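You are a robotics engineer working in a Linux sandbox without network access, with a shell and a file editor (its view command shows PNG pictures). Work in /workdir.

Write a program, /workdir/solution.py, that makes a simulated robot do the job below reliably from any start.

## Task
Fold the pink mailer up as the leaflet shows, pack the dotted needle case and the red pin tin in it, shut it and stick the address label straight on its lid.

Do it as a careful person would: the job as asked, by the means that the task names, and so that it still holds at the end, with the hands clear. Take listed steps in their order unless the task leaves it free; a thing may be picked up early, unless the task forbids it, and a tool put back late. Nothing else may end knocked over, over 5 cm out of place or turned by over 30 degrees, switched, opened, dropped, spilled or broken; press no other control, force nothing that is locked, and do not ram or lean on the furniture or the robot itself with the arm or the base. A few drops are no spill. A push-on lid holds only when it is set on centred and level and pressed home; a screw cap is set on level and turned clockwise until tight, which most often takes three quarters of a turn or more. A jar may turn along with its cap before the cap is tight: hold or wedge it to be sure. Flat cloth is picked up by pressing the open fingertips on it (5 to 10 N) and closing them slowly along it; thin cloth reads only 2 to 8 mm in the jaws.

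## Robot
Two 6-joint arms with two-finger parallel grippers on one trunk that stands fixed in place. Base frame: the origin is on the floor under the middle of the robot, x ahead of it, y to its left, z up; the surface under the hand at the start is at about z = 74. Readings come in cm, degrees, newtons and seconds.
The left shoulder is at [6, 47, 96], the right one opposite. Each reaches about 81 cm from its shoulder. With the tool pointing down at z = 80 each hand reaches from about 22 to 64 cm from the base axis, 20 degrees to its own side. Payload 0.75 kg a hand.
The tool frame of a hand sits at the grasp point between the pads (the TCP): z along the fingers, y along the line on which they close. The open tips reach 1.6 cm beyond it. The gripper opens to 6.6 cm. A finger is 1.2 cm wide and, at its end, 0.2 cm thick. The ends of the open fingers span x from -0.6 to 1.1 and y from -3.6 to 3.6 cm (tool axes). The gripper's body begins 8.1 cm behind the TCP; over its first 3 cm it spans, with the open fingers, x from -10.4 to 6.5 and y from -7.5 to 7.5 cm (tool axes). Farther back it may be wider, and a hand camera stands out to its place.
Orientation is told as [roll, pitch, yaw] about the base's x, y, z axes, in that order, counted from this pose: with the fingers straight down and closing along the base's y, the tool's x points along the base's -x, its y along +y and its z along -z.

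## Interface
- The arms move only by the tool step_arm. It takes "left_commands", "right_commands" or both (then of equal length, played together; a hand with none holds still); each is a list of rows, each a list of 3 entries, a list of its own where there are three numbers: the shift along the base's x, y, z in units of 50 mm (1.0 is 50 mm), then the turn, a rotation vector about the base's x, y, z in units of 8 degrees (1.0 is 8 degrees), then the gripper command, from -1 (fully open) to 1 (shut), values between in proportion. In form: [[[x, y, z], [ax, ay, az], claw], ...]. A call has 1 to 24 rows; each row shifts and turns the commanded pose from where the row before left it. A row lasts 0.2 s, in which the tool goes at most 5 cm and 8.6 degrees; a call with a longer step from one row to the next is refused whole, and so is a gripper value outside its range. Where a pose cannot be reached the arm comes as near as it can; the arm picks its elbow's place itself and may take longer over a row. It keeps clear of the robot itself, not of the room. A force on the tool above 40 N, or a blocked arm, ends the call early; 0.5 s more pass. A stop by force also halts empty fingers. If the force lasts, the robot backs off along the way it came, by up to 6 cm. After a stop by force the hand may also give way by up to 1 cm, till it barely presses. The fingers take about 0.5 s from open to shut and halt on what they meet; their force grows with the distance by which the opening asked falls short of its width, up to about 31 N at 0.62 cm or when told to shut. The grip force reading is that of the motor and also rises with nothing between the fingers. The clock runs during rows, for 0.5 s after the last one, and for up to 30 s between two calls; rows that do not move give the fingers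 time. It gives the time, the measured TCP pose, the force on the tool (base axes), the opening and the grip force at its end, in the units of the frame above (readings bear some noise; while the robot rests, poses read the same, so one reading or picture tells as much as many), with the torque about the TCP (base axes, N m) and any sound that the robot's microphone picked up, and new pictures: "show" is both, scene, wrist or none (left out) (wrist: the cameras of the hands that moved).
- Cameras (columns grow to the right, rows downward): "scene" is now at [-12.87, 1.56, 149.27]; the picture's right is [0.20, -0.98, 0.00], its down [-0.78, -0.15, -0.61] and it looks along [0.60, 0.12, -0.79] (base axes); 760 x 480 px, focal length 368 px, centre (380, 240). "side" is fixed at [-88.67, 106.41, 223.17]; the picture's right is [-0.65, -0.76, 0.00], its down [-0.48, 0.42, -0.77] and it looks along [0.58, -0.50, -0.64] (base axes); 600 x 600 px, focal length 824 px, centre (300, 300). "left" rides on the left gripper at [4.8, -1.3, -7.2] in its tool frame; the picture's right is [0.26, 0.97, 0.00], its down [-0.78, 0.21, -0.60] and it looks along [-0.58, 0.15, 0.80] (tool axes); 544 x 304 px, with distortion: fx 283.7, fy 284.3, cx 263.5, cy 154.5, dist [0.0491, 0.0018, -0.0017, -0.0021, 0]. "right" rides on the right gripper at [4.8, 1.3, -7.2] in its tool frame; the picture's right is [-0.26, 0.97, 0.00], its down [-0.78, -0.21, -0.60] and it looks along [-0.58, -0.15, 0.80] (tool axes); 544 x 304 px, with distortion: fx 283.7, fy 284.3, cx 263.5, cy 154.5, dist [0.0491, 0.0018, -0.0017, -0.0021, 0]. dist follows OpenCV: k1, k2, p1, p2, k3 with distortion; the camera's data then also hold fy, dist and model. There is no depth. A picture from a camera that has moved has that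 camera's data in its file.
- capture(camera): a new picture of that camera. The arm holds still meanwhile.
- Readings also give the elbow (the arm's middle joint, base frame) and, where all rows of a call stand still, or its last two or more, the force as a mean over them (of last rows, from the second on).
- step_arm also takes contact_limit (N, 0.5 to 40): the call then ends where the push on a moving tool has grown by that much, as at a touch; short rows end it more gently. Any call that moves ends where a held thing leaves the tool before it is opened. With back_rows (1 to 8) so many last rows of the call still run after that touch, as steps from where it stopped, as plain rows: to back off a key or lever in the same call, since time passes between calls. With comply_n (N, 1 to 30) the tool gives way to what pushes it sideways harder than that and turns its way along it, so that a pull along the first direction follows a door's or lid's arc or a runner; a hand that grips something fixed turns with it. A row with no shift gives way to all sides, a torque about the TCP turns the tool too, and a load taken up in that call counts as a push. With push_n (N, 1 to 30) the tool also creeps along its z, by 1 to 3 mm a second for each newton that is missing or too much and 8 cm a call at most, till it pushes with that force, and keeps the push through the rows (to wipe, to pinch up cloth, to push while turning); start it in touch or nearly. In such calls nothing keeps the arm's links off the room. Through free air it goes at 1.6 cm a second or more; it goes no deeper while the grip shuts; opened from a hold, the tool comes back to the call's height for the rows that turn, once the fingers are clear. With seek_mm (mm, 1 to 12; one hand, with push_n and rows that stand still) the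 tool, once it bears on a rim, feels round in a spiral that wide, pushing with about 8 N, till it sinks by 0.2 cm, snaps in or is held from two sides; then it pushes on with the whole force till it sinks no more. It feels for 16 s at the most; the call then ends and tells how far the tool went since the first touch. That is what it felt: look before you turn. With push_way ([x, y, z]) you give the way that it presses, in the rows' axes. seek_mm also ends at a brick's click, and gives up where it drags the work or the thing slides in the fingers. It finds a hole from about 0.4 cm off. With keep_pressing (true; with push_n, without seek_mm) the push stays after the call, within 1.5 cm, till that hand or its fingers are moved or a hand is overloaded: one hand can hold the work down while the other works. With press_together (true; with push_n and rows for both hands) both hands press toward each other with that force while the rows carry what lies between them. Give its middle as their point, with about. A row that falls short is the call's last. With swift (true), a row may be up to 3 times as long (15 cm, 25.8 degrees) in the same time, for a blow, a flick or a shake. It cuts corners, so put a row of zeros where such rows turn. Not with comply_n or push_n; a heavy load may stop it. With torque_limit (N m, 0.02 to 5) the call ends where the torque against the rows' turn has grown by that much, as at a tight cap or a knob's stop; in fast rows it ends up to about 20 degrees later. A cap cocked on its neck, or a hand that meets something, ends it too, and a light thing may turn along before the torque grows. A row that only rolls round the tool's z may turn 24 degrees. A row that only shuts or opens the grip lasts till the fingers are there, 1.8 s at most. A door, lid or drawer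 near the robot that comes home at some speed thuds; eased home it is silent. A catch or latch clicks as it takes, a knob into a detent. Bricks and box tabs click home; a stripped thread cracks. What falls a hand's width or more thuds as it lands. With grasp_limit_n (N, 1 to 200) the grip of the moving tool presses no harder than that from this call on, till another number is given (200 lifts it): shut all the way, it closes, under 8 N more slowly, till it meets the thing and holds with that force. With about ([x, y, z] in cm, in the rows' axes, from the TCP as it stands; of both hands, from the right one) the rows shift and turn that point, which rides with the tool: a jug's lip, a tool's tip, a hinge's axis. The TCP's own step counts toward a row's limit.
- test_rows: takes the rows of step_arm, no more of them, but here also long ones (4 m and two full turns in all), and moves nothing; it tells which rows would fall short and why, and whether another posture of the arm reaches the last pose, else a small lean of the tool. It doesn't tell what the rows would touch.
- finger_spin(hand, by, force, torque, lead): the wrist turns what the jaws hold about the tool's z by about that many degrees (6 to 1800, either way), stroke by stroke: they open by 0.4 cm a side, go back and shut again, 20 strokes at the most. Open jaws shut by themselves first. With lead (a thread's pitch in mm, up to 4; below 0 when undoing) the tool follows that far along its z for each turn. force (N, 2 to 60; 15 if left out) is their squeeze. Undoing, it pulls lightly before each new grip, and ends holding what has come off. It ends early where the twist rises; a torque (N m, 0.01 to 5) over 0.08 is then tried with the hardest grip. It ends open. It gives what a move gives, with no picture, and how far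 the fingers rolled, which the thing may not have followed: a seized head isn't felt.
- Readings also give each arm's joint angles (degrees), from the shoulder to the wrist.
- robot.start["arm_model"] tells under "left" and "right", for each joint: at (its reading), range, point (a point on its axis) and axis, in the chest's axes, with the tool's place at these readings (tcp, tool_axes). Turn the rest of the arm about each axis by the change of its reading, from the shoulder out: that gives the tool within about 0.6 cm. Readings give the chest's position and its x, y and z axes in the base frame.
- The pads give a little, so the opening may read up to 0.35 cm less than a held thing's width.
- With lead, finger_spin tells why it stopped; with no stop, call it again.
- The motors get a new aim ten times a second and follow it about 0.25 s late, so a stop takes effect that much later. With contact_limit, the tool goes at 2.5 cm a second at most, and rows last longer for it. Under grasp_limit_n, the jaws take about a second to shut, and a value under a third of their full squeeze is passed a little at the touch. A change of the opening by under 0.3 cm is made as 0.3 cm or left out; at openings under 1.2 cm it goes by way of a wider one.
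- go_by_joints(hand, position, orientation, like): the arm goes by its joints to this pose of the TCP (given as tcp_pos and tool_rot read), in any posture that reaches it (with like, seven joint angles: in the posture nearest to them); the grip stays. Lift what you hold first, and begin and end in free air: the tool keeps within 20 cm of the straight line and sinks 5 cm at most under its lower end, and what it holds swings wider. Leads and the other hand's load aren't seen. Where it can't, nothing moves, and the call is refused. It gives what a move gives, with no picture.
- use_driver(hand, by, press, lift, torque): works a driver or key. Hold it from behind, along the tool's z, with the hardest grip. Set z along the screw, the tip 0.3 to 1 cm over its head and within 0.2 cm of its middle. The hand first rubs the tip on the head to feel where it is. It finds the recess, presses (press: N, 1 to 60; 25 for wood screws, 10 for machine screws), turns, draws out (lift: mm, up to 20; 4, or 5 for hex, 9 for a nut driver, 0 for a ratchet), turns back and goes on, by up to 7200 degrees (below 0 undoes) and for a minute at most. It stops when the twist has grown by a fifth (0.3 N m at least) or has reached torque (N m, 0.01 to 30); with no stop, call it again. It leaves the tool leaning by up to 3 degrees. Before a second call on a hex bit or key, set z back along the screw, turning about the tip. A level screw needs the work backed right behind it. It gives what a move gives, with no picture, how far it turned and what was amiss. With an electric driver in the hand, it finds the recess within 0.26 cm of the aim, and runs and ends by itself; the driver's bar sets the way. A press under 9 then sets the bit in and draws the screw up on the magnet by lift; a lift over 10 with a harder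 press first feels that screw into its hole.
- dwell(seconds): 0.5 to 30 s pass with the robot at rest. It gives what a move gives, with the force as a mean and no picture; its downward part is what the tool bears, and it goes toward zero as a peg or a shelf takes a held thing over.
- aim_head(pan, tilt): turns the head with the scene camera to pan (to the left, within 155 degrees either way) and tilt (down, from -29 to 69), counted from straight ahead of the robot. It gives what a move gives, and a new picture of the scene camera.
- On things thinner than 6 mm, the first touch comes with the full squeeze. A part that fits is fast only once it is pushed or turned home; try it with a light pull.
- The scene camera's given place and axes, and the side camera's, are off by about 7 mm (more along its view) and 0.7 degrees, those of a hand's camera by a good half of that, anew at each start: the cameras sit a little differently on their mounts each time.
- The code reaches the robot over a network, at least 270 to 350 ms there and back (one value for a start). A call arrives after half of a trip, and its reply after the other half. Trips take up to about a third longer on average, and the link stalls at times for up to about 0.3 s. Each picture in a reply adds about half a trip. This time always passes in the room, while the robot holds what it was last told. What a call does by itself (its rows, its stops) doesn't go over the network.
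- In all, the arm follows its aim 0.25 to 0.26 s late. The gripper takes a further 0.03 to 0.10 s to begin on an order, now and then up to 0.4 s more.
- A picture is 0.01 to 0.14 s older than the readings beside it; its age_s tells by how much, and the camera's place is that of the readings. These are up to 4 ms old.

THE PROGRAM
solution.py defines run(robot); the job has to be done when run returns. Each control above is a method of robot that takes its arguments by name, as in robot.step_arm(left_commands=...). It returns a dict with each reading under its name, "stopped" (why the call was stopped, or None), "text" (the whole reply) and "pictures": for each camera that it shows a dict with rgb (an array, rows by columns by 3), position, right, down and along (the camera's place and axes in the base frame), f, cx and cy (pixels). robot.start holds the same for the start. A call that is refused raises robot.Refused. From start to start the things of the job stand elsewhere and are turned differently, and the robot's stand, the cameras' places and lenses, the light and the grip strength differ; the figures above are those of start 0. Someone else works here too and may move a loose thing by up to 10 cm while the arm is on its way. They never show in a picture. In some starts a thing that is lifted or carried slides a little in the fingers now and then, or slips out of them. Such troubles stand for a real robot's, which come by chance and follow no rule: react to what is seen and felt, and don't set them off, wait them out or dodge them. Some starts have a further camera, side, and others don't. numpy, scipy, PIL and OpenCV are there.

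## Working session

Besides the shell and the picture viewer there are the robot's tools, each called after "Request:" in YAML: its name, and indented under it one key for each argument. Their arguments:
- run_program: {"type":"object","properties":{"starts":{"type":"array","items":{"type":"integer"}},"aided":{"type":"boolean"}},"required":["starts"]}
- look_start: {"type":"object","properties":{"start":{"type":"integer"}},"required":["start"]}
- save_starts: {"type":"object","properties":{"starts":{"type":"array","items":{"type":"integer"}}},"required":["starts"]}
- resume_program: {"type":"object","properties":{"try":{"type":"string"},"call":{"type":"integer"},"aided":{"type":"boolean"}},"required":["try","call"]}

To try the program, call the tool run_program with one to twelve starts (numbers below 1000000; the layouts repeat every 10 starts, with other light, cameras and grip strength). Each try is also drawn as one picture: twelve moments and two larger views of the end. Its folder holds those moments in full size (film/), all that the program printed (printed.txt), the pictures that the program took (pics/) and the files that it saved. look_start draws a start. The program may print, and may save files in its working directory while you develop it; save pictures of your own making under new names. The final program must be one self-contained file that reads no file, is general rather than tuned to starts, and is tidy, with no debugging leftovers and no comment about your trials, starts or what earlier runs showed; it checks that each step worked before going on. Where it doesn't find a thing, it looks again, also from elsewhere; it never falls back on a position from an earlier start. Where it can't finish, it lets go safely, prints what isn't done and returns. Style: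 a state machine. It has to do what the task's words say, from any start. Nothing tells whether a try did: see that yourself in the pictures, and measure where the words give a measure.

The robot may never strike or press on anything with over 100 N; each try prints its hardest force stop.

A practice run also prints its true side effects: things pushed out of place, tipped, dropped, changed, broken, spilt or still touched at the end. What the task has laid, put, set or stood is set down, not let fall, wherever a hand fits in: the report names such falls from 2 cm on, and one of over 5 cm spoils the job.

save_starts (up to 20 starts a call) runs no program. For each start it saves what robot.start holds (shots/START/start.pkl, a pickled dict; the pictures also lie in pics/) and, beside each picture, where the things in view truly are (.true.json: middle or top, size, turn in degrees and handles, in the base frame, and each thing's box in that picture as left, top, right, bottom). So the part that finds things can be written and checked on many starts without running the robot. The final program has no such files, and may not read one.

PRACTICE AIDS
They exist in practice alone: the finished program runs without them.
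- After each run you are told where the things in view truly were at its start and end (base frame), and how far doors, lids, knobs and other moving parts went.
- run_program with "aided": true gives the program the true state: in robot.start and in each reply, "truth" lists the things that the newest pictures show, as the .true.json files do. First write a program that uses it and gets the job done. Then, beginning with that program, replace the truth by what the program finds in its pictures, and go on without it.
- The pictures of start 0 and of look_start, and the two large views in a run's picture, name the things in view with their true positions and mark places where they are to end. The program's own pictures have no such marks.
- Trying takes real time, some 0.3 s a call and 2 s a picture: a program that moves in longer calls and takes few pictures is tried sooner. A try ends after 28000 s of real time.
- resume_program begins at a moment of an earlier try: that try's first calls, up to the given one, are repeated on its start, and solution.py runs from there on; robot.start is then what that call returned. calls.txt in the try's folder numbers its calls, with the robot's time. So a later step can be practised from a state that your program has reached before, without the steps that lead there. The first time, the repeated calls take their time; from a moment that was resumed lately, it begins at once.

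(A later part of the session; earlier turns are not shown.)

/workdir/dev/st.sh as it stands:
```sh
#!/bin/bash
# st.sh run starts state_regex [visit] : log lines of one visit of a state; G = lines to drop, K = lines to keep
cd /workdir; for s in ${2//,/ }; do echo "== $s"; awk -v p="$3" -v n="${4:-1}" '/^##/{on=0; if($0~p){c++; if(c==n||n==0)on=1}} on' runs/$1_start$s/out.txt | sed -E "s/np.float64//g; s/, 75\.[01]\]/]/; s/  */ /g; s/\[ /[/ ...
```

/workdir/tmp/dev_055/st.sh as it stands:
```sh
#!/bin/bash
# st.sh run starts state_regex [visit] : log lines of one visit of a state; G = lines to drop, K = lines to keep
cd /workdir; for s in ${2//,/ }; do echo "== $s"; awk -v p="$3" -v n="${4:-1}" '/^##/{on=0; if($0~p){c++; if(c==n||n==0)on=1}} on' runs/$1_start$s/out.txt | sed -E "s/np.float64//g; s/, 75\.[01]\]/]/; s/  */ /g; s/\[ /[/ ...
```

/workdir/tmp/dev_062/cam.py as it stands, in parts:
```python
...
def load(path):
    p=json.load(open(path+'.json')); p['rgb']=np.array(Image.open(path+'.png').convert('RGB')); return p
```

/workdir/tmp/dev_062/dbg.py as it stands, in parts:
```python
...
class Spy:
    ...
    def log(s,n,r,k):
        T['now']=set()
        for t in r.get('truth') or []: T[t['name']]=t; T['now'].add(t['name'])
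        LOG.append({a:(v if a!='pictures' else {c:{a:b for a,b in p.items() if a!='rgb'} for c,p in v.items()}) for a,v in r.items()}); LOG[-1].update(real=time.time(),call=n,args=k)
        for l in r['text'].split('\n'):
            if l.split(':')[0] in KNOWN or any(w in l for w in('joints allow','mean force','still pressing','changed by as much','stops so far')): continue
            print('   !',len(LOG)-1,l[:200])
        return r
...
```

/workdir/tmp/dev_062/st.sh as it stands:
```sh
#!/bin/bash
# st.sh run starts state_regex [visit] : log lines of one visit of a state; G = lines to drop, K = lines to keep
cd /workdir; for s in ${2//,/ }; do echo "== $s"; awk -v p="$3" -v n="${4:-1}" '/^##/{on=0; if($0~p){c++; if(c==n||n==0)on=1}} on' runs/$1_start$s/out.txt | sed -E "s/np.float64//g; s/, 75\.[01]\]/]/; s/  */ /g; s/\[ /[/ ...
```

```bash
cd /workdir; X='s/ \(row . joint/ (joint/; s/approached as far as the arm can: //' G='guess\|^ press\|^ n\|glance' W=150 dev/st.sh 062 30,39 "place|lift the" 0 | head -90
```

```text
== 30
## place the mailer n 7 t 25
place [35.5 4.23 75.22] left (back ear, -1) | M[40.1, -9.2]5 
 lift (back ear, -1) 37 0.18 | M[40.1, -9.2]5 
 tilt -16 6.21 3.73 [3.1 -6.3 13.8] | M[40.9, -9.0]5 LBE=3
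 ! 18 left hand out of reach, row 12 (row 12: the arm is stretched; short by 0.6 cm and 4.0 degrees)
look 0.97 | M[40.8, -9.0]5 LBE=3
## place the mailer n 19 t 63
place [35.5 4.23 75.16] left (back ear, -1) | M[40.8, -9.0]5 LBE=3
 lift (back ear, -1) 37 0.18 | M[40.8, -9.0]5 LBE=3
 ! 22 left hand out of reach, row 3 (row 3: joint 2 at its end (1 is at the shoulder); short by 0.6 cm and 4.0 degrees)
 tilt -16 5.86 5.02 [-1.1 -7.7 15.4] | M[41.0, -9.1]4 LBE=5
 ! 31 left hand out of reach, row 7 (row 7: joint 2 at its end (1 is at the shoulder); short by 0.3 cm and 2.0 degrees)
 tilt -37 5.86 4.64 [-0.2 -8.1 15.1] | M[40.9, -8.9]3 LBE=5
 ! 32 left hand out of reach, row 1 (row 1: joint 2 at its end (1 is at the shoulder); short by 1.1 cm and 1.0 degrees)
 ! 33 stopped in row 1 (left hand):  50 N
STOP stopped in row 1 (left hand):  50 N
## place the mailer n 33 t 103
 ! 34 left hand out of reach, row 8 (row 8: joint 2 at its end (1 is at the shoulder); short by 1.1 cm and 0.0 degrees)
 ! 37 right hand out of reach, row 8 (row 8: the arm is stretched; short by 0.4 cm and 2.0 degrees)
look 0.99 | M[41.0, -9.0]3 LBE=5
place [35.5 4.23 75.12] left (back ear, -1) | M[41.0, -9.0]3 LBE=5
 lift (back ear, -1) 42 0.34 | M[41.0, -9.0]3 LBE=5
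 tilt -16 4.83 1.02 [-0.3 -3.5 13.7] | M[40.6, -8.6]5 LBE=5
 ! 49 left hand out of reach, row 12 (row 12: joint 2 at its end (1 is at the shoulder); short by 0.3 cm and 2.0 degrees)
look 0.96 | M[40.5, -8.5]4 LBE=3
## place the mailer n 50 t 159
place [35.5 4.23 75.13] left (back ear, -1) | M[40.5, -8.5]4 LBE=3
 lift (back ear, -1) 37 0.18 | M[40.5, -8.5]4 LBE=3
 tilt -16 6.08 5.92 [-5.1 2.9 19.7] | M[40.8, -8.6]4 LBE=28
 tilt -37 6.08 5.5 [-5.4 2.2 20.3] | M[40.9, -8.6]4 LBE=54
 ! 65 stopped in row 3 (right hand):  40 N
STOP stopped in row 3 (right hand):  40 N
## place the mailer n 65 t 210
 ! 68 left hand out of reach, row 12 (row 12: joint 2 at its end (1 is at the shoulder); short by 0.6 cm and 5.0 degrees)
look 1.0 | M[41.5, -8.1]5 LBE=24
place [35.5 4.23 75.14] left (back ear, -1) | M[41.5, -8.1]5 LBE=24
 take 0.18 | M[41.6, -8.0]5 LBE=80
look 1.0 | M[35.4, 3.5]-91 LBE=45
## lift the flaps n 84 t 271
 lift front 32 0.0 | M[35.4, 3.5]-91 LBE=45
 tilt -16 6.35 6.26 [-7.9 -7.1 22.9] | M[35.5, 3.5]-91 FW=21
 tilt -32 6.35 0.86 [3.1 6.9 7.6] | M[35.2, 3.1]-91 FW=5 LBE=45
look 1.0 | M[35.2, 3.1]-91 LBE=45
## lift the flaps n 99 t 317
 lift front 32 0.0 | M[35.2, 3.1]-91 FW=5 LBE=45
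 tilt -16 6.43 6.3 [-6.9 -5.1 21.] | M[35.3, 3.1]-91 FW=27
 tilt -32 6.43 6.06 [-8.9 -7.3 23.6] | M[35.3, 3.1]-91 FW=46
 lift (inner, 1) 42 0.0 | M[35.4, 3.1]-91 FW=20
 tilt -16 5.95 5.92 [-2.6 -6.8 21.4] | M[35.5, 4.0]-91 FW=20 RIW=12 RWT=7
 tilt -42 5.95 5.73 [-3.3 -9.1 23.7] | M[35.5, 4.1]-91 FW=20 RIW=43 RWT=5
 lift (inner, -1) 42 0.0 | M[35.4, 4.0]-91 FW=20 RIW=17
 tilt -16 6.05 5.98 [-3.4 5.7 25.5] | M[35.5, 3.4]-90 LBE=45 LIW=11 LWT=10 RIW=17
 tilt -42 6.05 5.7 [-3.3 5.8 28.9] | M[35.5, 3.3]-90 LBE=45 LIW=45 LWT=6 RIW=17
look 1.0 | M[35.5, 3.3]-90 LBE=45 LIW=18 RIW=17
== 39
## place the mailer n 7 t 25
place [38.2 5.04 74.93] left (back ear, -1) | M[40.2, 1.3]-92 
 lift (back ear, -1) 27 -0.34 | M[40.2, 1.3]-92 
 tilt -16 5.94 5.81 [-2.4 7.1 24.7] | M[40.2, 0.9]-92 LBE=23
 tilt -27 5.94 5.65 [-5.4 9.1 27.6] | M[40.2, 0.9]-92 LBE=37
 take 0.18 | M[40.2, 0.2]-92 LBE=79
look 1.0 | M[37.8, 4.6]-90 LBE=42
## lift the flaps n 32 t 94
 lift front 32 -0.18 | M[37.8, 4.6]-90 LBE=42
 tilt -16 6.51 6.4 [-8.2 -4.9 21.5] | M[38.0, 4.7]-90 FW=24
 tilt -32 6.51 6.16 [-2.4 -0.6 23.9] | M[38.0, 4.7]-90 FW=43
 lift (inner, 1) 42 0.18 | M[38.0, 4.7]-90 FW=18
 tilt -16 6.03 5.96 [-1.9 -6. 19.8] | M[38.2, 5.9]-91 FW=18 RIW=13 RWT=6
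 tilt -42 6.03 5.79 [-1.6 -6.8 22.6] | M[38.2, 6.0]-91 FW=18 RIW=42 RWT=6
 lift (inner, -1) 42 0.0 | M[42.2, 5.0]-105 FW=18 RIW=16
head 0.99 [42.22 5.01 74.94 -105.4] | M[42.2, 5.0]-105 FW=18 LBE=42 RIW=16
look 1.0 | M[42.2, 5.0]-105 LBE=42 RIW=16
## lift the flaps n 61 t 189
 lift (inner, -1) 42 0.0 | M[42.2, 5.0]-105 FW=18 LBE=42 RIW=16
 tilt -16 5.98 5.94 [-2.5 6. 22.] | M[42.1, 4.3]-105 FW=18 LBE=42 LIW=13 LWT=7
 tilt -42 5.98 5.74 [-1. 4.9 22.5] | M[42.1, 4.2]-106 FW=18 LBE=42 LIW=44 LWT=4
look 1.0 | M[42.1, 4.2]-105 FW=18 LBE=42 LIW=18 RIW=16
```

```bash
cd /workdir; cat > dev/jump.py <<'E'
# jump.py run_start... : calls in which a loose thing moved much while no hand was near
import sys,pickle,numpy as np
np.set_printoptions(precision=1,suppress=True,linewidth=200)
for run in sys.argv[1:]:
    L=pickle.load(open(f'/workdir/runs/{run}/log.pkl','rb')); last={}
    for i,r in enumerate(L):
        for t in r.get('truth') or []:
            n=t['name']
            if n not in('pink mailer','dotted needle case','red pin tin','label feeder'): continue
            c=np.array(t['centre'])
            if n in last and 'left_tcp_pos' in r:
                j,c0,y0=last[n]; d=np.linalg.norm(c-c0); dy=(t['yaw']-y0+180)%360-180
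                low=min(L[k][h+'_tcp_pos'][2] for k in range(j,i+1) for h in('left','right') if 'left_tcp_pos' in L[k])
                shut=min(L[k][h+'_gripper_width'] for k in range(j,i+1) for h in('left','right') if 'left_tcp_pos' in L[k])
                if d>2 and c[2]<76.5 and c0[2]<76.5 and (shut>5.6 or n!='pink mailer'): print(run,n,j,i,round(r['t']),c0,c,round(dy),'low',low,'L',np.array(L[j]['left_tcp_pos']),np.array(r['left_tcp_pos']),'R',np.array(L[j]['right_tcp_pos']),np.array(r['right_tcp_pos']))
            last[n]=i,c,t['yaw']
E
python3 dev/jump.py $(cd runs; ls -d 062_* 055_*) | cut -c1-220
```

```text
062_start32 red pin tin 57 58 178 [35.7 30.5 75.7] [40.9 29.3 75.7] 0 low 81.68 L [26.6 39.2 99.1] [32.4 23.7 81.7] R [ 33.9 -10.8  87.7] [ 33.9 -10.9  87.7]
062_start32 dotted needle case 357 358 1067 [36.4  3.4 76. ] [37.5  0.7 76. ] 6 low 81.07 L [33.  16.4 87. ] [33.6  6.9 81.1] R [ 34.  -18.   87.8] [ 34.  -18.1  87.8]
062_start32 red pin tin 357 358 1067 [37.1 -3.3 76. ] [38.9 -6.1 76. ] 6 low 81.07 L [33.  16.4 87. ] [33.6  6.9 81.1] R [ 34.  -18.   87.8] [ 34.  -18.1  87.8]
062_start32 dotted needle case 363 364 1082 [37.7  0.4 76. ] [39.7 -1.9 76. ] 2 low 81.06 L [32.3 16.5 87.1] [34.4  3.5 81.1] R [ 37.5 -17.4  87.5] [ 37.5 -17.4  87.5]
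062_start32 red pin tin 363 364 1082 [39.1 -6.4 76. ] [41.4 -8.7 76. ] 3 low 81.06 L [32.3 16.5 87.1] [34.4  3.5 81.1] R [ 37.5 -17.4  87.5] [ 37.5 -17.4  87.5]
062_start32 dotted needle case 369 370 1098 [40.  -2.4 76. ] [41.5 -4.  76. ] 4 low 82.36 L [32.3 12.9 87.1] [35.4 -0.2 82.4] R [ 41.2 -20.1  87.6] [ 41.2 -20.1  87.6]
062_start32 red pin tin 369 370 1098 [41.8 -9.1 76. ] [ 43.8 -10.7  76. ] 3 low 82.36 L [32.3 12.9 87.1] [35.4 -0.2 82.4] R [ 41.2 -20.1  87.6] [ 41.2 -20.1  87.6]
062_start32 dotted needle case 375 376 1115 [42.8 -4.8 76. ] [44.7 -6.5 76. ] 4 low 82.33 L [33.9  9.7 87.1] [38.2 -3.3 82.3] R [ 45.  -22.6  87.5] [ 45.1 -22.6  87.5]
062_start32 red pin tin 375 376 1115 [ 45.  -11.4  76. ] [ 47.2 -13.   76. ] 4 low 82.33 L [33.9  9.7 87.1] [38.2 -3.3 82.3] R [ 45.  -22.6  87.5] [ 45.1 -22.6  87.5]
062_start33 dotted needle case 402 403 1234 [36.5  2.3 76. ] [37.4 -0.7 76. ] 7 low 79.59 L [33.9 14.7 87.2] [33.3  5.8 79.6] R [ 34.4 -18.9  87.5] [ 34.3 -18.9  87.6]
062_start33 red pin tin 402 403 1234 [37.3 -4.4 76. ] [39.  -7.7 76. ] 7 low 79.59 L [33.9 14.7 87.2] [33.3  5.8 79.6] R [ 34.4 -18.9  87.5] [ 34.3 -18.9  87.6]
062_start33 dotted needle case 408 409 1249 [37.4 -0.8 76. ] [38.8 -3.5 76. ] 5 low 79.55 L [32.9 14.8 87.4] [33.8  2.4 79.5] R [ 36.4 -18.4  87.3] [ 36.5 -18.3  87.3]
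062_start33 red pin tin 408 409 1249 [39.  -7.7 76. ] [ 41.1 -10.5  76. ] 5 low 79.55 L [32.9 14.8 87.4] [33.8  2.4 79.5] R [ 36.4 -18.4  87.3] [ 36.5 -18.3  87.3]
062_start33 dotted needle case 414 415 1266 [38.9 -3.6 76. ] [41.  -5.9 76. ] 3 low 79.86 L [32.2 11.3 87.4] [34.7 -1.  79.9] R [ 40.  -21.1  87.2] [ 40.  -21.1  87.2]
062_start33 red pin tin 414 415 1266 [ 41.2 -10.6  76. ] [ 43.8 -12.8  76. ] 4 low 79.86 L [32.2 11.3 87.4] [34.7 -1.  79.9] R [ 40.  -21.1  87.2] [ 40.  -21.1  87.2]
062_start33 dotted needle case 420 421 1284 [41.3 -6.2 76. ] [43.2 -7.3 76. ] -4 low 82.06 L [32.5  7.8 87.4] [35.5 -4.7 82.1] R [ 43.6 -23.7  87.1] [ 43.6 -23.6  87.2]
062_start33 dotted needle case 421 422 1286 [43.2 -7.3 76. ] [40.  -7.6 76. ] 15 low 82.06 L [35.5 -4.7 82.1] [33.4 -5.9 88.4] R [ 43.6 -23.6  87.2] [ 43.6 -23.6  87.2]
```

```bash
cd /workdir; wc -l dev/*.py; cat dev/mk.sh
```

```text
   244 dev/arm.py
    26 dev/at.py
    91 dev/base.py
    17 dev/build.py
    89 dev/bundle.py
    24 dev/cam.py
    68 dev/dbg.py
   135 dev/dry.py
    26 dev/e1.py
    19 dev/e10.py
    27 dev/e11.py
    37 dev/e12.py
    27 dev/e13.py
    15 dev/e14.py
    22 dev/e15.py
    44 dev/e16.py
    37 dev/e17.py
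    33 dev/e18.py
    32 dev/e19.py
    27 dev/e2.py
    31 dev/e20.py
    37 dev/e21.py
    49 dev/e22.py
    37 dev/e23.py
    72 dev/e24.py
    18 dev/e25.py
    28 dev/e26.py
    23 dev/e27.py
     9 dev/e28.py
    13 dev/e3.py
     8 dev/e4.py
    30 dev/e5.py
    29 dev/e6.py
    29 dev/e7.py
    23 dev/e8.py
    27 dev/e9.py
     4 dev/ed.py
     2 dev/fake.py
    23 dev/fitoff.py
   485 dev/fold.py
    77 dev/geo.py
    11 dev/hull.py
   314 dev/job.py
    16 dev/jump.py
    26 dev/kin.py
     7 dev/lg.py
   104 dev/lib0.py
   131 dev/lid.py
    25 dev/lk.py
     8 dev/lstat.py
   128 dev/model.py
    19 dev/mont.py
    24 dev/off.py
   212 dev/pack.py
    39 dev/plan.py
    36 dev/room.py
   314 dev/sight.py
    90 dev/things.py
    12 dev/tr.py
  3610 total
#!/bin/bash
cd /workdir; python3 dev/build.py geo.py arm.py room.py model.py sight.py base.py fold.py lid.py things.py pack.py job.py dbg.py "$@"
```

```bash
cd /workdir; cat dev/arm.py
```

```text
# -------------------------------------------------------------------- arms

JOINTS = [0, 1, 3, 4, 5, 6]                             # the joints that move
PLAY = vec(0.14, 0.78, 0.43, 0.2, 0.2, 0.16)            # lag by friction, degrees
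STIFFNESS = vec(1.2, 4.6, 4.0, 0.8, 1.5, 0.2)           # N m per degree


class Stopped(Exception):
    """The robot broke off a move."""


class Arm:
    """One arm: its kinematics, its last reading and what it has been told.

    Poses are those of the point between the fingertips. The joints truly
    stand at their readings plus `offset`, which the hand camera measures.
    """

    def __init__(self, name, start):
        model, chest = start["arm_model"][name], vec(*start["chest position"])
        self.name = name
        self.side = 1 if name == "left" else -1
        self.zero = np.array(model["at"])[JOINTS]
        self.limits = np.array(model["range"])[JOINTS]
        self.points = np.array(model["point"])[JOINTS] + chest
        self.axes = np.array([unit(a) for a in np.array(model["axis"])[JOINTS]])
        self.home_R = orthonormal(np.array(model["tool_axes"]).T)
        self.home_tip = model["tcp"] + chest + self.home_R @ TIP
        self.offset = np.zeros(6)
        self.read(start)
        self.grip = jaws(self.width)
        self.goal, self.told, self.lead = self.q.copy(), self.q.copy(), np.zeros(6)
        self.push, self.trust = np.zeros(3), 0.0

    def forward(self, q):
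        """Fingertip place, tool axes and Jacobian (per degree) at these angles."""
        R, t, points, axes = np.eye(3), np.zeros(3), [], []
        for point, axis, angle in zip(self.points, self.axes, q - self.zero):
            points.append(R @ point + t)
            axes.append(R @ axis)
            Q = turn(axis * angle)
            t, R = t + R @ (point - Q @ point), R @ Q
        tip, axes = R @ self.home_tip + t, np.array(axes)
        return tip, R @ self.home_R, np.vstack([np.radians(np.cross(axes, tip - points).T), axes.T])

    def inverse(self, tip, R, q):
        """Angles near q for a pose, or for the nearest that can be reached, and by how much they miss it."""
        best, damping, (low, high) = None, 1e-4, self.limits.T
        for _ in range(40):
            at, axes, J = self.forward(q)
            miss = np.r_[tip - at, rotvec(R @ axes.T)]
            if best is None or miss @ miss < best[1] @ best[1] - 1e-5:
                best, damping = (q, miss, J), max(damping / 4, 1e-4)
            else:
                (q, miss, J), damping = best, damping * 10
            if np.abs(miss).max() < 5e-3 or damping > 1:
                break
            pull = J.T @ miss
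            J = J * ~((q <= low) & (pull < 0) | (q >= high) & (pull > 0))
            step = np.linalg.solve(J.T @ J + damping * np.eye(6), J.T @ miss)
            q = np.clip(q + step * min(1, 15 / max(np.abs(step).max(), 1e-9)), low, high)
        return best[0], np.abs(best[1]).max()

    def read(self, reply):
        R = from_rpy(reply[self.name + "_tool_rot"])
        tip = reply[self.name + "_tcp_pos"] + R @ TIP
        self.q = self.inverse(tip, R, np.array(reply[self.name + "_joint angles"])[JOINTS])[0]
        self.force = vec(*reply[self.name + "_force"])
        self.width = reply[self.name + "_gripper_width"]

    def pose(self, q=None):
        return self.forward((self.q if q is None else q) + self.offset)[:2]

    @property
    def tip(self):
        return self.pose()[0]

    @property
    def aimed(self):
        return self.pose(self.goal)

    def solve(self, tip, R, near):
        q, miss = self.inverse(tip, R, near + self.offset)
        return q - self.offset, miss

    def posture(self, tip, R):
        """Angles for a pose with the elbow up and the wrist least twisted, and their miss."""
        waist = self.side * np.degrees(np.arctan2(self.points[0][1] - tip[1], tip[0] - self.points[0][0]))
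        guess = (waist, 35, 80, 0, 70) if R[2, 2] < -0.6 or R[0, 2] < 0.7 else (waist + 20, 20, 130, -100, 55)
        found = [self.solve(tip, R, vec(*guess, roll)) for roll in (-110, 0, 110)]
        return min(found, key=lambda option: option[1] + 1e-4 * np.abs(option[0][3:]).sum() + 0.04 * (option[0][4] < 0))

    def swing_to(self, tip, R):
        """Waypoints on a straight line to a pose, the wrist turning the way that its joints allow."""
        start, q = self.aimed[0], self.posture(tip, R)[0]
        parts = int(np.ceil(np.abs(q - self.goal).max() / 30 + 1e-6))
        return [Way(start + (tip - start) * k / parts, self.pose(self.goal + (q - self.goal) * k / parts)[1])
                for k in range(1, parts + 1)]

    def tcp(self, q):
        tip, R, _ = self.forward(q)
        return tip - R @ TIP, R

    def bracing(self, q, push):
        """Joint offsets with which the tool exerts this force."""
        return np.degrees(self.forward(q)[2][:3].T @ push) / 100 / STIFFNESS

    def stiffness(self):
        """The force, per cm, with which the joints resist a shift of the fingertips."""
        J = self.forward(self.q)[2][:3]
        return np.linalg.inv(np.degrees(J / STIFFNESS) @ J.T / 100)


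class Way:
    """A waypoint; what is left out stays. `push`, a force to exert there, ends when the hand moves on."""

    def __init__(self, tip=None, R=None, grip=None, push=None, rows=1):
        self.tip, self.R, self.grip, self.push, self.rows = tip, R, grip, push, rows


class Body:
    """Plays waypoints on both arms, leading each joint by its friction lag."""

    def __init__(self, robot):
        self.robot = robot
        self.left, self.right = self.arms = [Arm(name, robot.start) for name in HANDS]
        self.reply, self.clicks = robot.start, 0

    def other(self, arm):
        return self.right if arm is self.left else self.left

    def note(self, reply):
        self.reply = reply
        self.clicks += bool(re.search(r"heard:.*click", reply["text"]))
        for arm in self.arms:
            arm.read(reply)
        return reply

    @staticmethod
    def spread(paths, step, swing):
        """Cuts lists of waypoints into rows that run together."""
        rows = {arm: [] for arm in paths}
        last = {arm: (*arm.aimed, arm.grip, arm.push) for arm in paths}
        longest = max(len(ways) for ways in paths.values())
        for ways in zip(*(ways + [Way()] * (longest - len(ways)) for ways in paths.values())):
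            legs, count = {}, 1
            for arm, way in zip(paths, ways):
                tip, R, grip, push = last[arm]
                last[arm] = (tip if way.tip is None else way.tip, R if way.R is None else way.R,
                             grip if way.grip is None else way.grip,
                             push * (way.tip is None) if way.push is None else way.push)
                push = push * (way.tip is None or way.push is not None)
                legs[arm] = tip, last[arm][0] - tip, R, rotvec(last[arm][1] @ R.T), push
                count = max(count, way.rows, np.linalg.norm(legs[arm][1]) / step, np.linalg.norm(legs[arm][3]) / swing)
            count = int(np.ceil(count - 0.01))
            for arm, (tip, shift, R, twist, push) in legs.items():
                rows[arm] += [(tip + shift * k, turn(twist * k) @ R, last[arm][2], push + (last[arm][3] - push) * k)
                              for k in np.arange(1, count + 1) / count]
        return rows

    def move(self, paths, step=3.0, swing=6.0, free=True, leading=20, holding=False, show=None, **options):
        """Runs {arm: [Way, ...]}.

        Unless a hand is `holding` something, the move goes on when card slides off the fingers.
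        """
        plans = {}
        for arm, rows in self.spread(paths, step, swing).items():
            goal, lead, plans[arm] = arm.goal, arm.lead, []
            braced = goal + arm.bracing(goal, arm.push)
            for tip, R, grip, push in rows:
                goal, before = arm.solve(tip, R, goal)[0], braced
                braced = goal + arm.bracing(goal, push)
                lead = np.clip(lead + leading * (braced - before), -PLAY, PLAY)
                plans[arm].append((braced + lead, grip, goal, lead, push))
        idle = {arm: (arm.told, arm.grip, arm.goal, arm.lead, arm.push) for arm in self.arms if arm not in plans}
        slips = 0
        while any(plans.values()):
            plans = self.limit_steps(plans)
            pictures = {"show": show} if show and all(len(plan) <= 24 for plan in plans.values()) else {}
            done = self.send({arm: plan[:24] for arm, plan in plans.items()}, {**options, **pictures})
            plans, stop = {arm: plan[done:] for arm, plan in plans.items()}, self.reply["stopped"]
            if stop and ("held thing" not in stop or holding or slips > 5):
                raise Stopped(stop)
            if stop:
                # The stop has taken the preload off both hands, so the idle one gets it back first.
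                slips += 1
                plans = {arm: [(arm.told, arm.grip, arm.goal, arm.lead, arm.push)] * 2 + plan
                         for arm, plan in plans.items() if arm not in idle}
                rows = max(map(len, plans.values()))
                plans.update({arm: [entry] * rows for arm, entry in idle.items() if "push_n" not in options})
        for arm in paths if free else ():
            if not arm.push.any():
                arm.told = arm.told + (1 - arm.trust) * (arm.q - arm.goal)
                arm.trust = 0.6

    @staticmethod
    def limit_steps(plans):
        """Splits rows that the leads have made longer than a row may be."""
        split = {arm: [] for arm in plans}
        for entries in zip(*plans.values()):
            before = {arm: split[arm][-1][0] if split[arm] else arm.told for arm in plans}
            parts = 1
            for arm, entry in zip(plans, entries):
                (p0, R0), (p1, R1) = arm.tcp(before[arm]), arm.tcp(entry[0])
                parts = max(parts, np.linalg.norm(p1 - p0) / 4.7, np.linalg.norm(rotvec(R1 @ R0.T)) / 8.2)
            parts = int(np.ceil(parts))
            for arm, (told, *rest) in zip(plans, entries):
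                split[arm] += [(before[arm] + (told - before[arm]) * k / parts, *rest) for k in range(1, parts + 1)]
        return split

    def send(self, plans, options):
        """Plays up to 24 rows; gives how many of them were finished."""
        commands = {}
        for arm, plan in plans.items():
            poses = [arm.tcp(q) for q in [arm.told] + [entry[0] for entry in plan]]
            commands[arm.name + "_commands"] = [
                [((p1 - p0) / 5).tolist(), (rotvec(R1 @ R0.T) / 8).tolist(), float(entry[1])]
                for (p0, R0), (p1, R1), entry in zip(poses, poses[1:], plan)]
        reply = self.note(self.robot.step_arm(**commands, **options))
        row = int(re.search(r"in row (\d+)|$", reply["stopped"]).group(1) or 1) if reply["stopped"] else 25
        for arm, plan in plans.items():
            arm.told, arm.grip, arm.goal, arm.lead, arm.push = plan[min(row, len(plan)) - 1]
            arm.trust *= "push_n" not in options
        for arm in self.arms:
            if reply["stopped"] or arm.name + " hand out of reach" in reply["text"]:
                arm.goal, arm.told, arm.lead, arm.push, arm.trust = arm.q.copy(), arm.q.copy(), np.zeros(6), np.zeros(3), 0.0
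        return row - 1

    def grip(self, arm, grip, limit=None):
        """Works the jaws alone and waits for them."""
        options = {} if limit is None else {"grasp_limit_n": limit}
        arm.grip = grip
        self.note(self.robot.step_arm(**{arm.name + "_commands": [[[0, 0, 0], [0, 0, 0], grip]]}, **options))

    def go(self, arm, *ways, **options):
        self.move({arm: list(ways)}, **options)

    def insist(self, arm, *ways):
        """Runs a way out of contact, taking it up again from its second point if the robot breaks it off."""
        try:
            self.go(arm, *ways)
        except Stopped:
            self.go(arm, *ways[1:])
```

```bash
cd /workdir; cat dev/job.py
```

```text
# ------------------------------------------------------- the state machine

MIDDLE = vec(35.5, -1.5)                # where both arms reach all round the mailer
EAR_HOLD = ("back ear", -1)


class Job(Packer):
    """Each state does one step, measures the outcome, and tells if it worked."""

    def __init__(self, robot):
        super().__init__(robot)
        self.visits = dict.fromkeys(STATES, 0)
        self.board = None               # the middle of the board, which the flat mailer shows
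        self.carrying = False           # the left hand holds a thing
        self.has_label = False          # the right hand holds the label
        self.heard = {}                 # side: the count of clicks before it was first rolled over

    def note_things(self):
        view = self.view("scene")
        self.things = [thing for thing in (spot(name, view, self.level) for name in BERTHS) if thing]

    def get_bearings(self):
        if not self.survey():
            return False
        self.note_things()
        self.blocks = self.blocks[:1]
        label = spot("label", self.view("scene"), self.level + FEEDER) or self.find("label")
        if label is None:
            return False
        self.blocks.append((label.place + (-1.5, -6, -12), label.place + (10.5, 6, 0)))
        self.board = self.box.at(0, 7.35)
        self.report("things", label.place, [thing.place for thing in self.things])
        return self.calibrate()

    def station(self):
        """A place on the board for the flat mailer, near the middle, with room for a hand at its right flap."""
        def cost(place):
            card = Mailer(place, SQUARE, np.zeros(len(CREASES))).edges()[0]
            return 0.03 * abs(place[1] - MIDDLE[1]) + crowding(card, self.blocks, self.things)

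        x, least = max(MIDDLE[0], self.board[0] - 10), self.blocks[1][1][1] + 26
        return min((vec(x, y, self.box.place[2]) for y in least + np.arange(0, 12, 0.5)), key=cost)

    def raised(self, name):
        return self.box.angle[name] + (self.box.angle["rim", name[1]] if name[0] == "inner" else 0) > 11

    def handle(self, stops):
        """The hand and the flap by which the mailer can be dragged farthest, the left back ear if that will do."""
        options = []
        for arm, name in ((self.left, EAR_HOLD), (self.left, ("inner", -1)), (self.right, ("inner", 1)),
                          (self.left, "front"), (self.right, "front"), (self.left, ("inner", 1))):
            aside = self.free_spot(name)
            lift = 4 if self.raised(name) else self.lift_plan(arm, name, aside)[0]
            share = len(self.take_plan(arm, name, aside, stops)[1]) / len(stops)
            options.append((min(lift, 3.6) + share, arm, name, aside))
            if lift > 3.6 and share == 1:
                break
        return max(options, key=lambda option: option[0])[1:]

    def place_mailer(self):
        goal = self.station()
        arm, name, aside = self.handle(self.route(goal))
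        self.report("place", goal, arm.name, name)
        self.travel({self.other(arm): self.rest_pose(self.other(arm))})
        if not self.raised(name) and not self.lift_edge(arm, name, aside):
            self.look()
            return False
        R, stops = self.take_plan(arm, name, aside, self.route(goal))
        taken = self.take_flap(arm, name, aside, R)
        if taken and stops:
            # A side flap straightens out before it pulls the mailer along.
            out, (place, yaw) = outward(self.box, name), stops[-1]
            slack = np.clip((place - self.box.place) @ out, 0, 2.5) * out * (name[0] == "inner")
            self.drag(arm, stops[:-1] + [(place + slack, yaw)])
            self.belief.state[POSE[:3]] -= slack
        self.grip(arm, jaws(4.5))
        self.leave(arm)
        self.look({name: (22, 8), ("outer", name[1]): (8, 6)} if name[0] == "inner" else {name: (43, 8)}, shift=1.5, twist=5)
        return self.box.angle[EAR_HOLD] > 25 and self.stands_at(goal, 3, 9)

    def stands_at(self, place, shift, twist):
        return np.linalg.norm((self.box.place - place)[:2]) < shift and abs(wrap(self.box.yaw - SQUARE)) < twist

    def lift_flaps(self):
        flaps = ((self.right, "front"), (self.right, ("inner", 1)), (self.left, ("inner", -1)))
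        self.survey_pose()
        self.note_things()
        for arm, name in flaps:
            if not self.raised(name):
                if not self.lift_edge(arm, name, self.free_spot(name)):
                    break
                if name != "front":
                    self.travel({arm: self.look_pose(-arm.side)})
        self.look()
        return all(self.raised(name) for _, name in flaps)

    def fold_front(self):
        self.bend_front(150)
        self.look({"front": (88, 5), ("front ear", 1): (-22, 6), ("front ear", -1): (-22, 6)})
        return self.box.angle["front"] > 70

    def fold_back(self):
        self.bend_back(162)
        self.look({"back": (84, 8), EAR_HOLD: (3, 10), ("back ear", 1): (-3, 4), "lid": (-3, 6), "front": (None, 5)},
                  {"back": (None, 12), EAR_HOLD: (None, 10)}, shift=1.5, twist=6)
        return self.box.angle["back"] > 70

    def fold_ears(self, s):
        ears = [ear for ear in (("back ear", s), ("front ear", s)) if self.box.angle[ear] < 60]
        self.bend_ears(s, ears)
        self.look({"back": (None, 4), "front": (None, 4), ("wing", s): (0, 4)})
        self.belief.expect({ear: (-15, 10) for ear in ears if not self.shown(ear)})
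        return all(self.box.angle[ear] > 60 for ear in ears)

    def square_walls(self):
        for wall in ("back", "front"):
            if self.box.angle[wall] < 83:
                self.square_wall(wall, -1)
        self.look()
        return min(self.box.angle["back"], self.box.angle["front"]) > 76

    def stand_side(self, s):
        flap = ("inner", s)
        if self.raised(flap) or self.lift_edge(self.hand(s), flap, self.free_spot(flap)):
            self.raise_side(s)
            self.look({("outer", s): (42, 6), ("rim", s): (4, 3), flap: (18, 6)}, {("outer", s): (None, 10), flap: (None, 8)})
        else:
            self.look()
        return self.box.angle["outer", s] > 30

    def crease_rim(self, s):
        self.heard.setdefault(s, self.clicks)
        self.press_rim(s)
        self.look({("outer", s): (52, 6), ("rim", s): (48, 6), ("inner", s): (36, 14)}, {("outer", s): (48, 10)})
        return self.box.angle["rim", s] + self.box.angle["inner", s] > 55

    def side_shut(self, s):
        """Looks whether a side wall stands doubled, or has sprung open again."""
        creases = ("outer", s), ("rim", s), ("inner", s)
        walls = {"back": (None, 4), "front": (None, 4)}
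        shut = {**walls, **dict(zip(creases, ((90, 2), (79, 2), (101, 2)))), ("back ear", s): (90, 2), ("front ear", s): (90, 2)}
        curled = {**walls, **dict(zip(creases, ((52, 8), (40, 10), (64, 10))))}
        self.look(*((shut,) if self.clicks > self.heard[s] else (curled, shut)), shift=1.5, twist=5)
        return min(self.box.angle[name] for name in creases) > 70

    def fold_side(self, s):
        self.roll_side(s)
        return self.side_shut(s)

    def latch_side(self, s):
        self.press_rim(s)
        return self.side_shut(s) and self.clicks > self.heard[s]

    def centre_box(self):
        goal = vec(max(MIDDLE[0], self.board[0] - 12), MIDDLE[1], self.box.place[2])
        if self.stands_at(goal, 2.2, 6):
            return True
        if self.hold_side(-1):
            self.drag(self.left, [(goal, SQUARE)])
        self.let_go(self.left)
        self.look()
        return self.stands_at(goal, 2.2, 6)

    def outside(self, name):
        """The thing of this name if it is seen outside the box."""
        thing = self.find(name)
        return thing if thing and (np.abs(self.box.local(thing.place)[:2]) > (HALF_U, HALF_V + 1)).any() else None

    def pack(self, name):
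        arm, thing = self.left, self.outside(name)
        if thing is None:
            self.look()
            return self.lies_inside(arm, name)
        if not self.pick(arm, thing):
            self.let_go(arm, GAPE, 9)
            return False
        self.carrying = True
        self.stow(arm, name)
        self.carrying = False
        packed = self.lies_inside(arm, name) or self.outside(name) is None
        self.look()
        return packed

    def fold_wing(self, s):
        if self.hold_side(-s):
            self.bend_wing(s, 130)
            if s > 0 and self.box.angle["tuck"] < 35:
                self.bend_tuck(s, 100)
        self.let_go(self.hand(-s))
        self.look({"lid": (None, 6)})
        return self.box.angle["wing", s] > 55

    def fold_tuck(self):
        if self.box.angle["tuck"] < 35 or self.box.angle["lid"] > 15:
            if self.hold_side(-1):
                self.bend_tuck(1, 100)
            self.let_go(self.left)
            self.look({"lid": (None, 6)})
        return self.box.angle["tuck"] > 35 and self.box.angle["lid"] < 15

    def square_wings(self):
        self.squeeze_wings(162)
        self.look({"lid": (None, 8)}, shift=1.5, twist=5)
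        return min(self.box.angle["wing", s] for s in (-1, 1)) > 86

    def shut_box(self):
        self.shut_lid(1)
        self.look({"lid": (88, 5), "tuck": (92, 2)}, {"lid": (52, 8), "tuck": (43, 10)}, shift=1.5, twist=5)
        return self.box.angle["lid"] > 80

    def fetch_label(self):
        if not self.has_label:
            label = self.find("label")
            self.has_label = label is not None and self.take_label(self.right, label)
        return self.has_label

    def stick_label(self):
        laid = self.lay_label(self.right, self.left)
        self.has_label = False
        return laid

    def finish_label(self):
        label = self.smooth_label(self.left, self.right)
        self.look()
        return (label is not None and abs((label.yaw - self.box.yaw) % 180 - 90) < 8
                and self.box.angle["lid"] > 80)

    def get_clear(self):
        """Sets down what the left hand carries, lets go of the mailer and draws both hands up."""
        if self.carrying and self.left.width > 4:
            self.set_aside(self.left)
        self.carrying = False
        for arm in self.arms:
            grip = SHUT if self.has_label and arm is self.right else jaws(arm.width + 1.5)
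            tip, R = arm.pose()
            rise = max(self.level + 12 - tip[2], 0)
            away = tip + min(rise, 6) * unit(Z - 3 * R[:, 2])
            self.insist(arm, Way(push=np.zeros(3)), Way(grip=grip, rows=3), Way(away), Way(vec(*away[:2], tip[2] + rise)))

    def work(self, state="get bearings"):
        """Goes through the states; gives the one that could not be done, or None."""
        stopped = False
        while state:
            step, arguments, onward, back, tries = STATES[state]
            self.visits[state] += 1
            if self.visits[state] > tries:
                break
            self.report("##", state)
            try:
                if stopped:
                    self.get_clear()
                    if self.board is not None and not self.has_label:
                        self.look({name: (None, 8) for name in CREASES}, shift=2, twist=6)
                stopped = False
                state = onward if step(self, *arguments) else back or state
            except (Stopped, self.robot.Refused) as stop:
                self.report("STOP", stop)
                stopped, state = True, back or state
            except Lost:
                break
            self.checkpoint(state, stopped)
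        return state

    def retire(self):
        """Ends with both hands open, high up and to the sides."""
        self.has_label = False
        for _ in range(3):
            try:
                self.get_clear()
                self.travel({arm: self.rest_pose(arm) for arm in self.arms}, OPEN)
                return
            except (Stopped, self.robot.Refused):
                continue


# state: (step, its arguments, the next state, the state after a failure if not the same, tries)
STATES = {
    "get bearings": (Job.get_bearings, (), "place the mailer", None, 3),
    "place the mailer": (Job.place_mailer, (), "lift the flaps", None, 7),
    "lift the flaps": (Job.lift_flaps, (), "fold the front wall", None, 7),
    "fold the front wall": (Job.fold_front, (), "fold the back wall", "lift the flaps", 3),
    "fold the back wall": (Job.fold_back, (), "fold the left ears", None, 3),
    "fold the left ears": (Job.fold_ears, (-1,), "fold the right ears", None, 3),
    "fold the right ears": (Job.fold_ears, (1,), "square the walls", None, 3),
    "square the walls": (Job.square_walls, (), "raise the left side", None, 3),
    "raise the left side": (Job.stand_side, (-1,), "crease the left rim", None, 4),
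    "crease the left rim": (Job.crease_rim, (-1,), "fold the left side", None, 5),
    "fold the left side": (Job.fold_side, (-1,), "latch the left side", "crease the left rim", 4),
    "latch the left side": (Job.latch_side, (-1,), "raise the right side", "fold the left side", 4),
    "raise the right side": (Job.stand_side, (1,), "crease the right rim", None, 4),
    "crease the right rim": (Job.crease_rim, (1,), "fold the right side", None, 5),
    "fold the right side": (Job.fold_side, (1,), "latch the right side", "crease the right rim", 4),
    "latch the right side": (Job.latch_side, (1,), "centre the box", "fold the right side", 4),
    "centre the box": (Job.centre_box, (), "pack the needle case", None, 5),
    "pack the needle case": (Job.pack, ("needle case",), "pack the pin tin", None, 6),
    "pack the pin tin": (Job.pack, ("pin tin",), "fold the left wing", None, 6),
    "fold the left wing": (Job.fold_wing, (-1,), "fold the right wing", None, 3),
    "fold the right wing": (Job.fold_wing, (1,), "fold the tuck", None, 3),
    "fold the tuck": (Job.fold_tuck, (), "square the wings", None, 6),
    "square the wings": (Job.square_wings, (), "shut the lid", None, 6),
    "shut the lid": (Job.shut_box, (), "fetch the label", "fold the tuck", 3),
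    "fetch the label": (Job.fetch_label, (), "stick the label on", None, 4),
    "stick the label on": (Job.stick_label, (), "smooth the label", "fetch the label", 3),
    "smooth the label": (Job.finish_label, (), None, None, 2),
}


def run(robot):
    job = Job(robot)
    stuck = job.work()
    job.retire()
    names = list(STATES)
    print("Not done: " + ", ".join(names[names.index(stuck):]) + "." if stuck else "The mailer is folded, packed, shut and labelled.")
```

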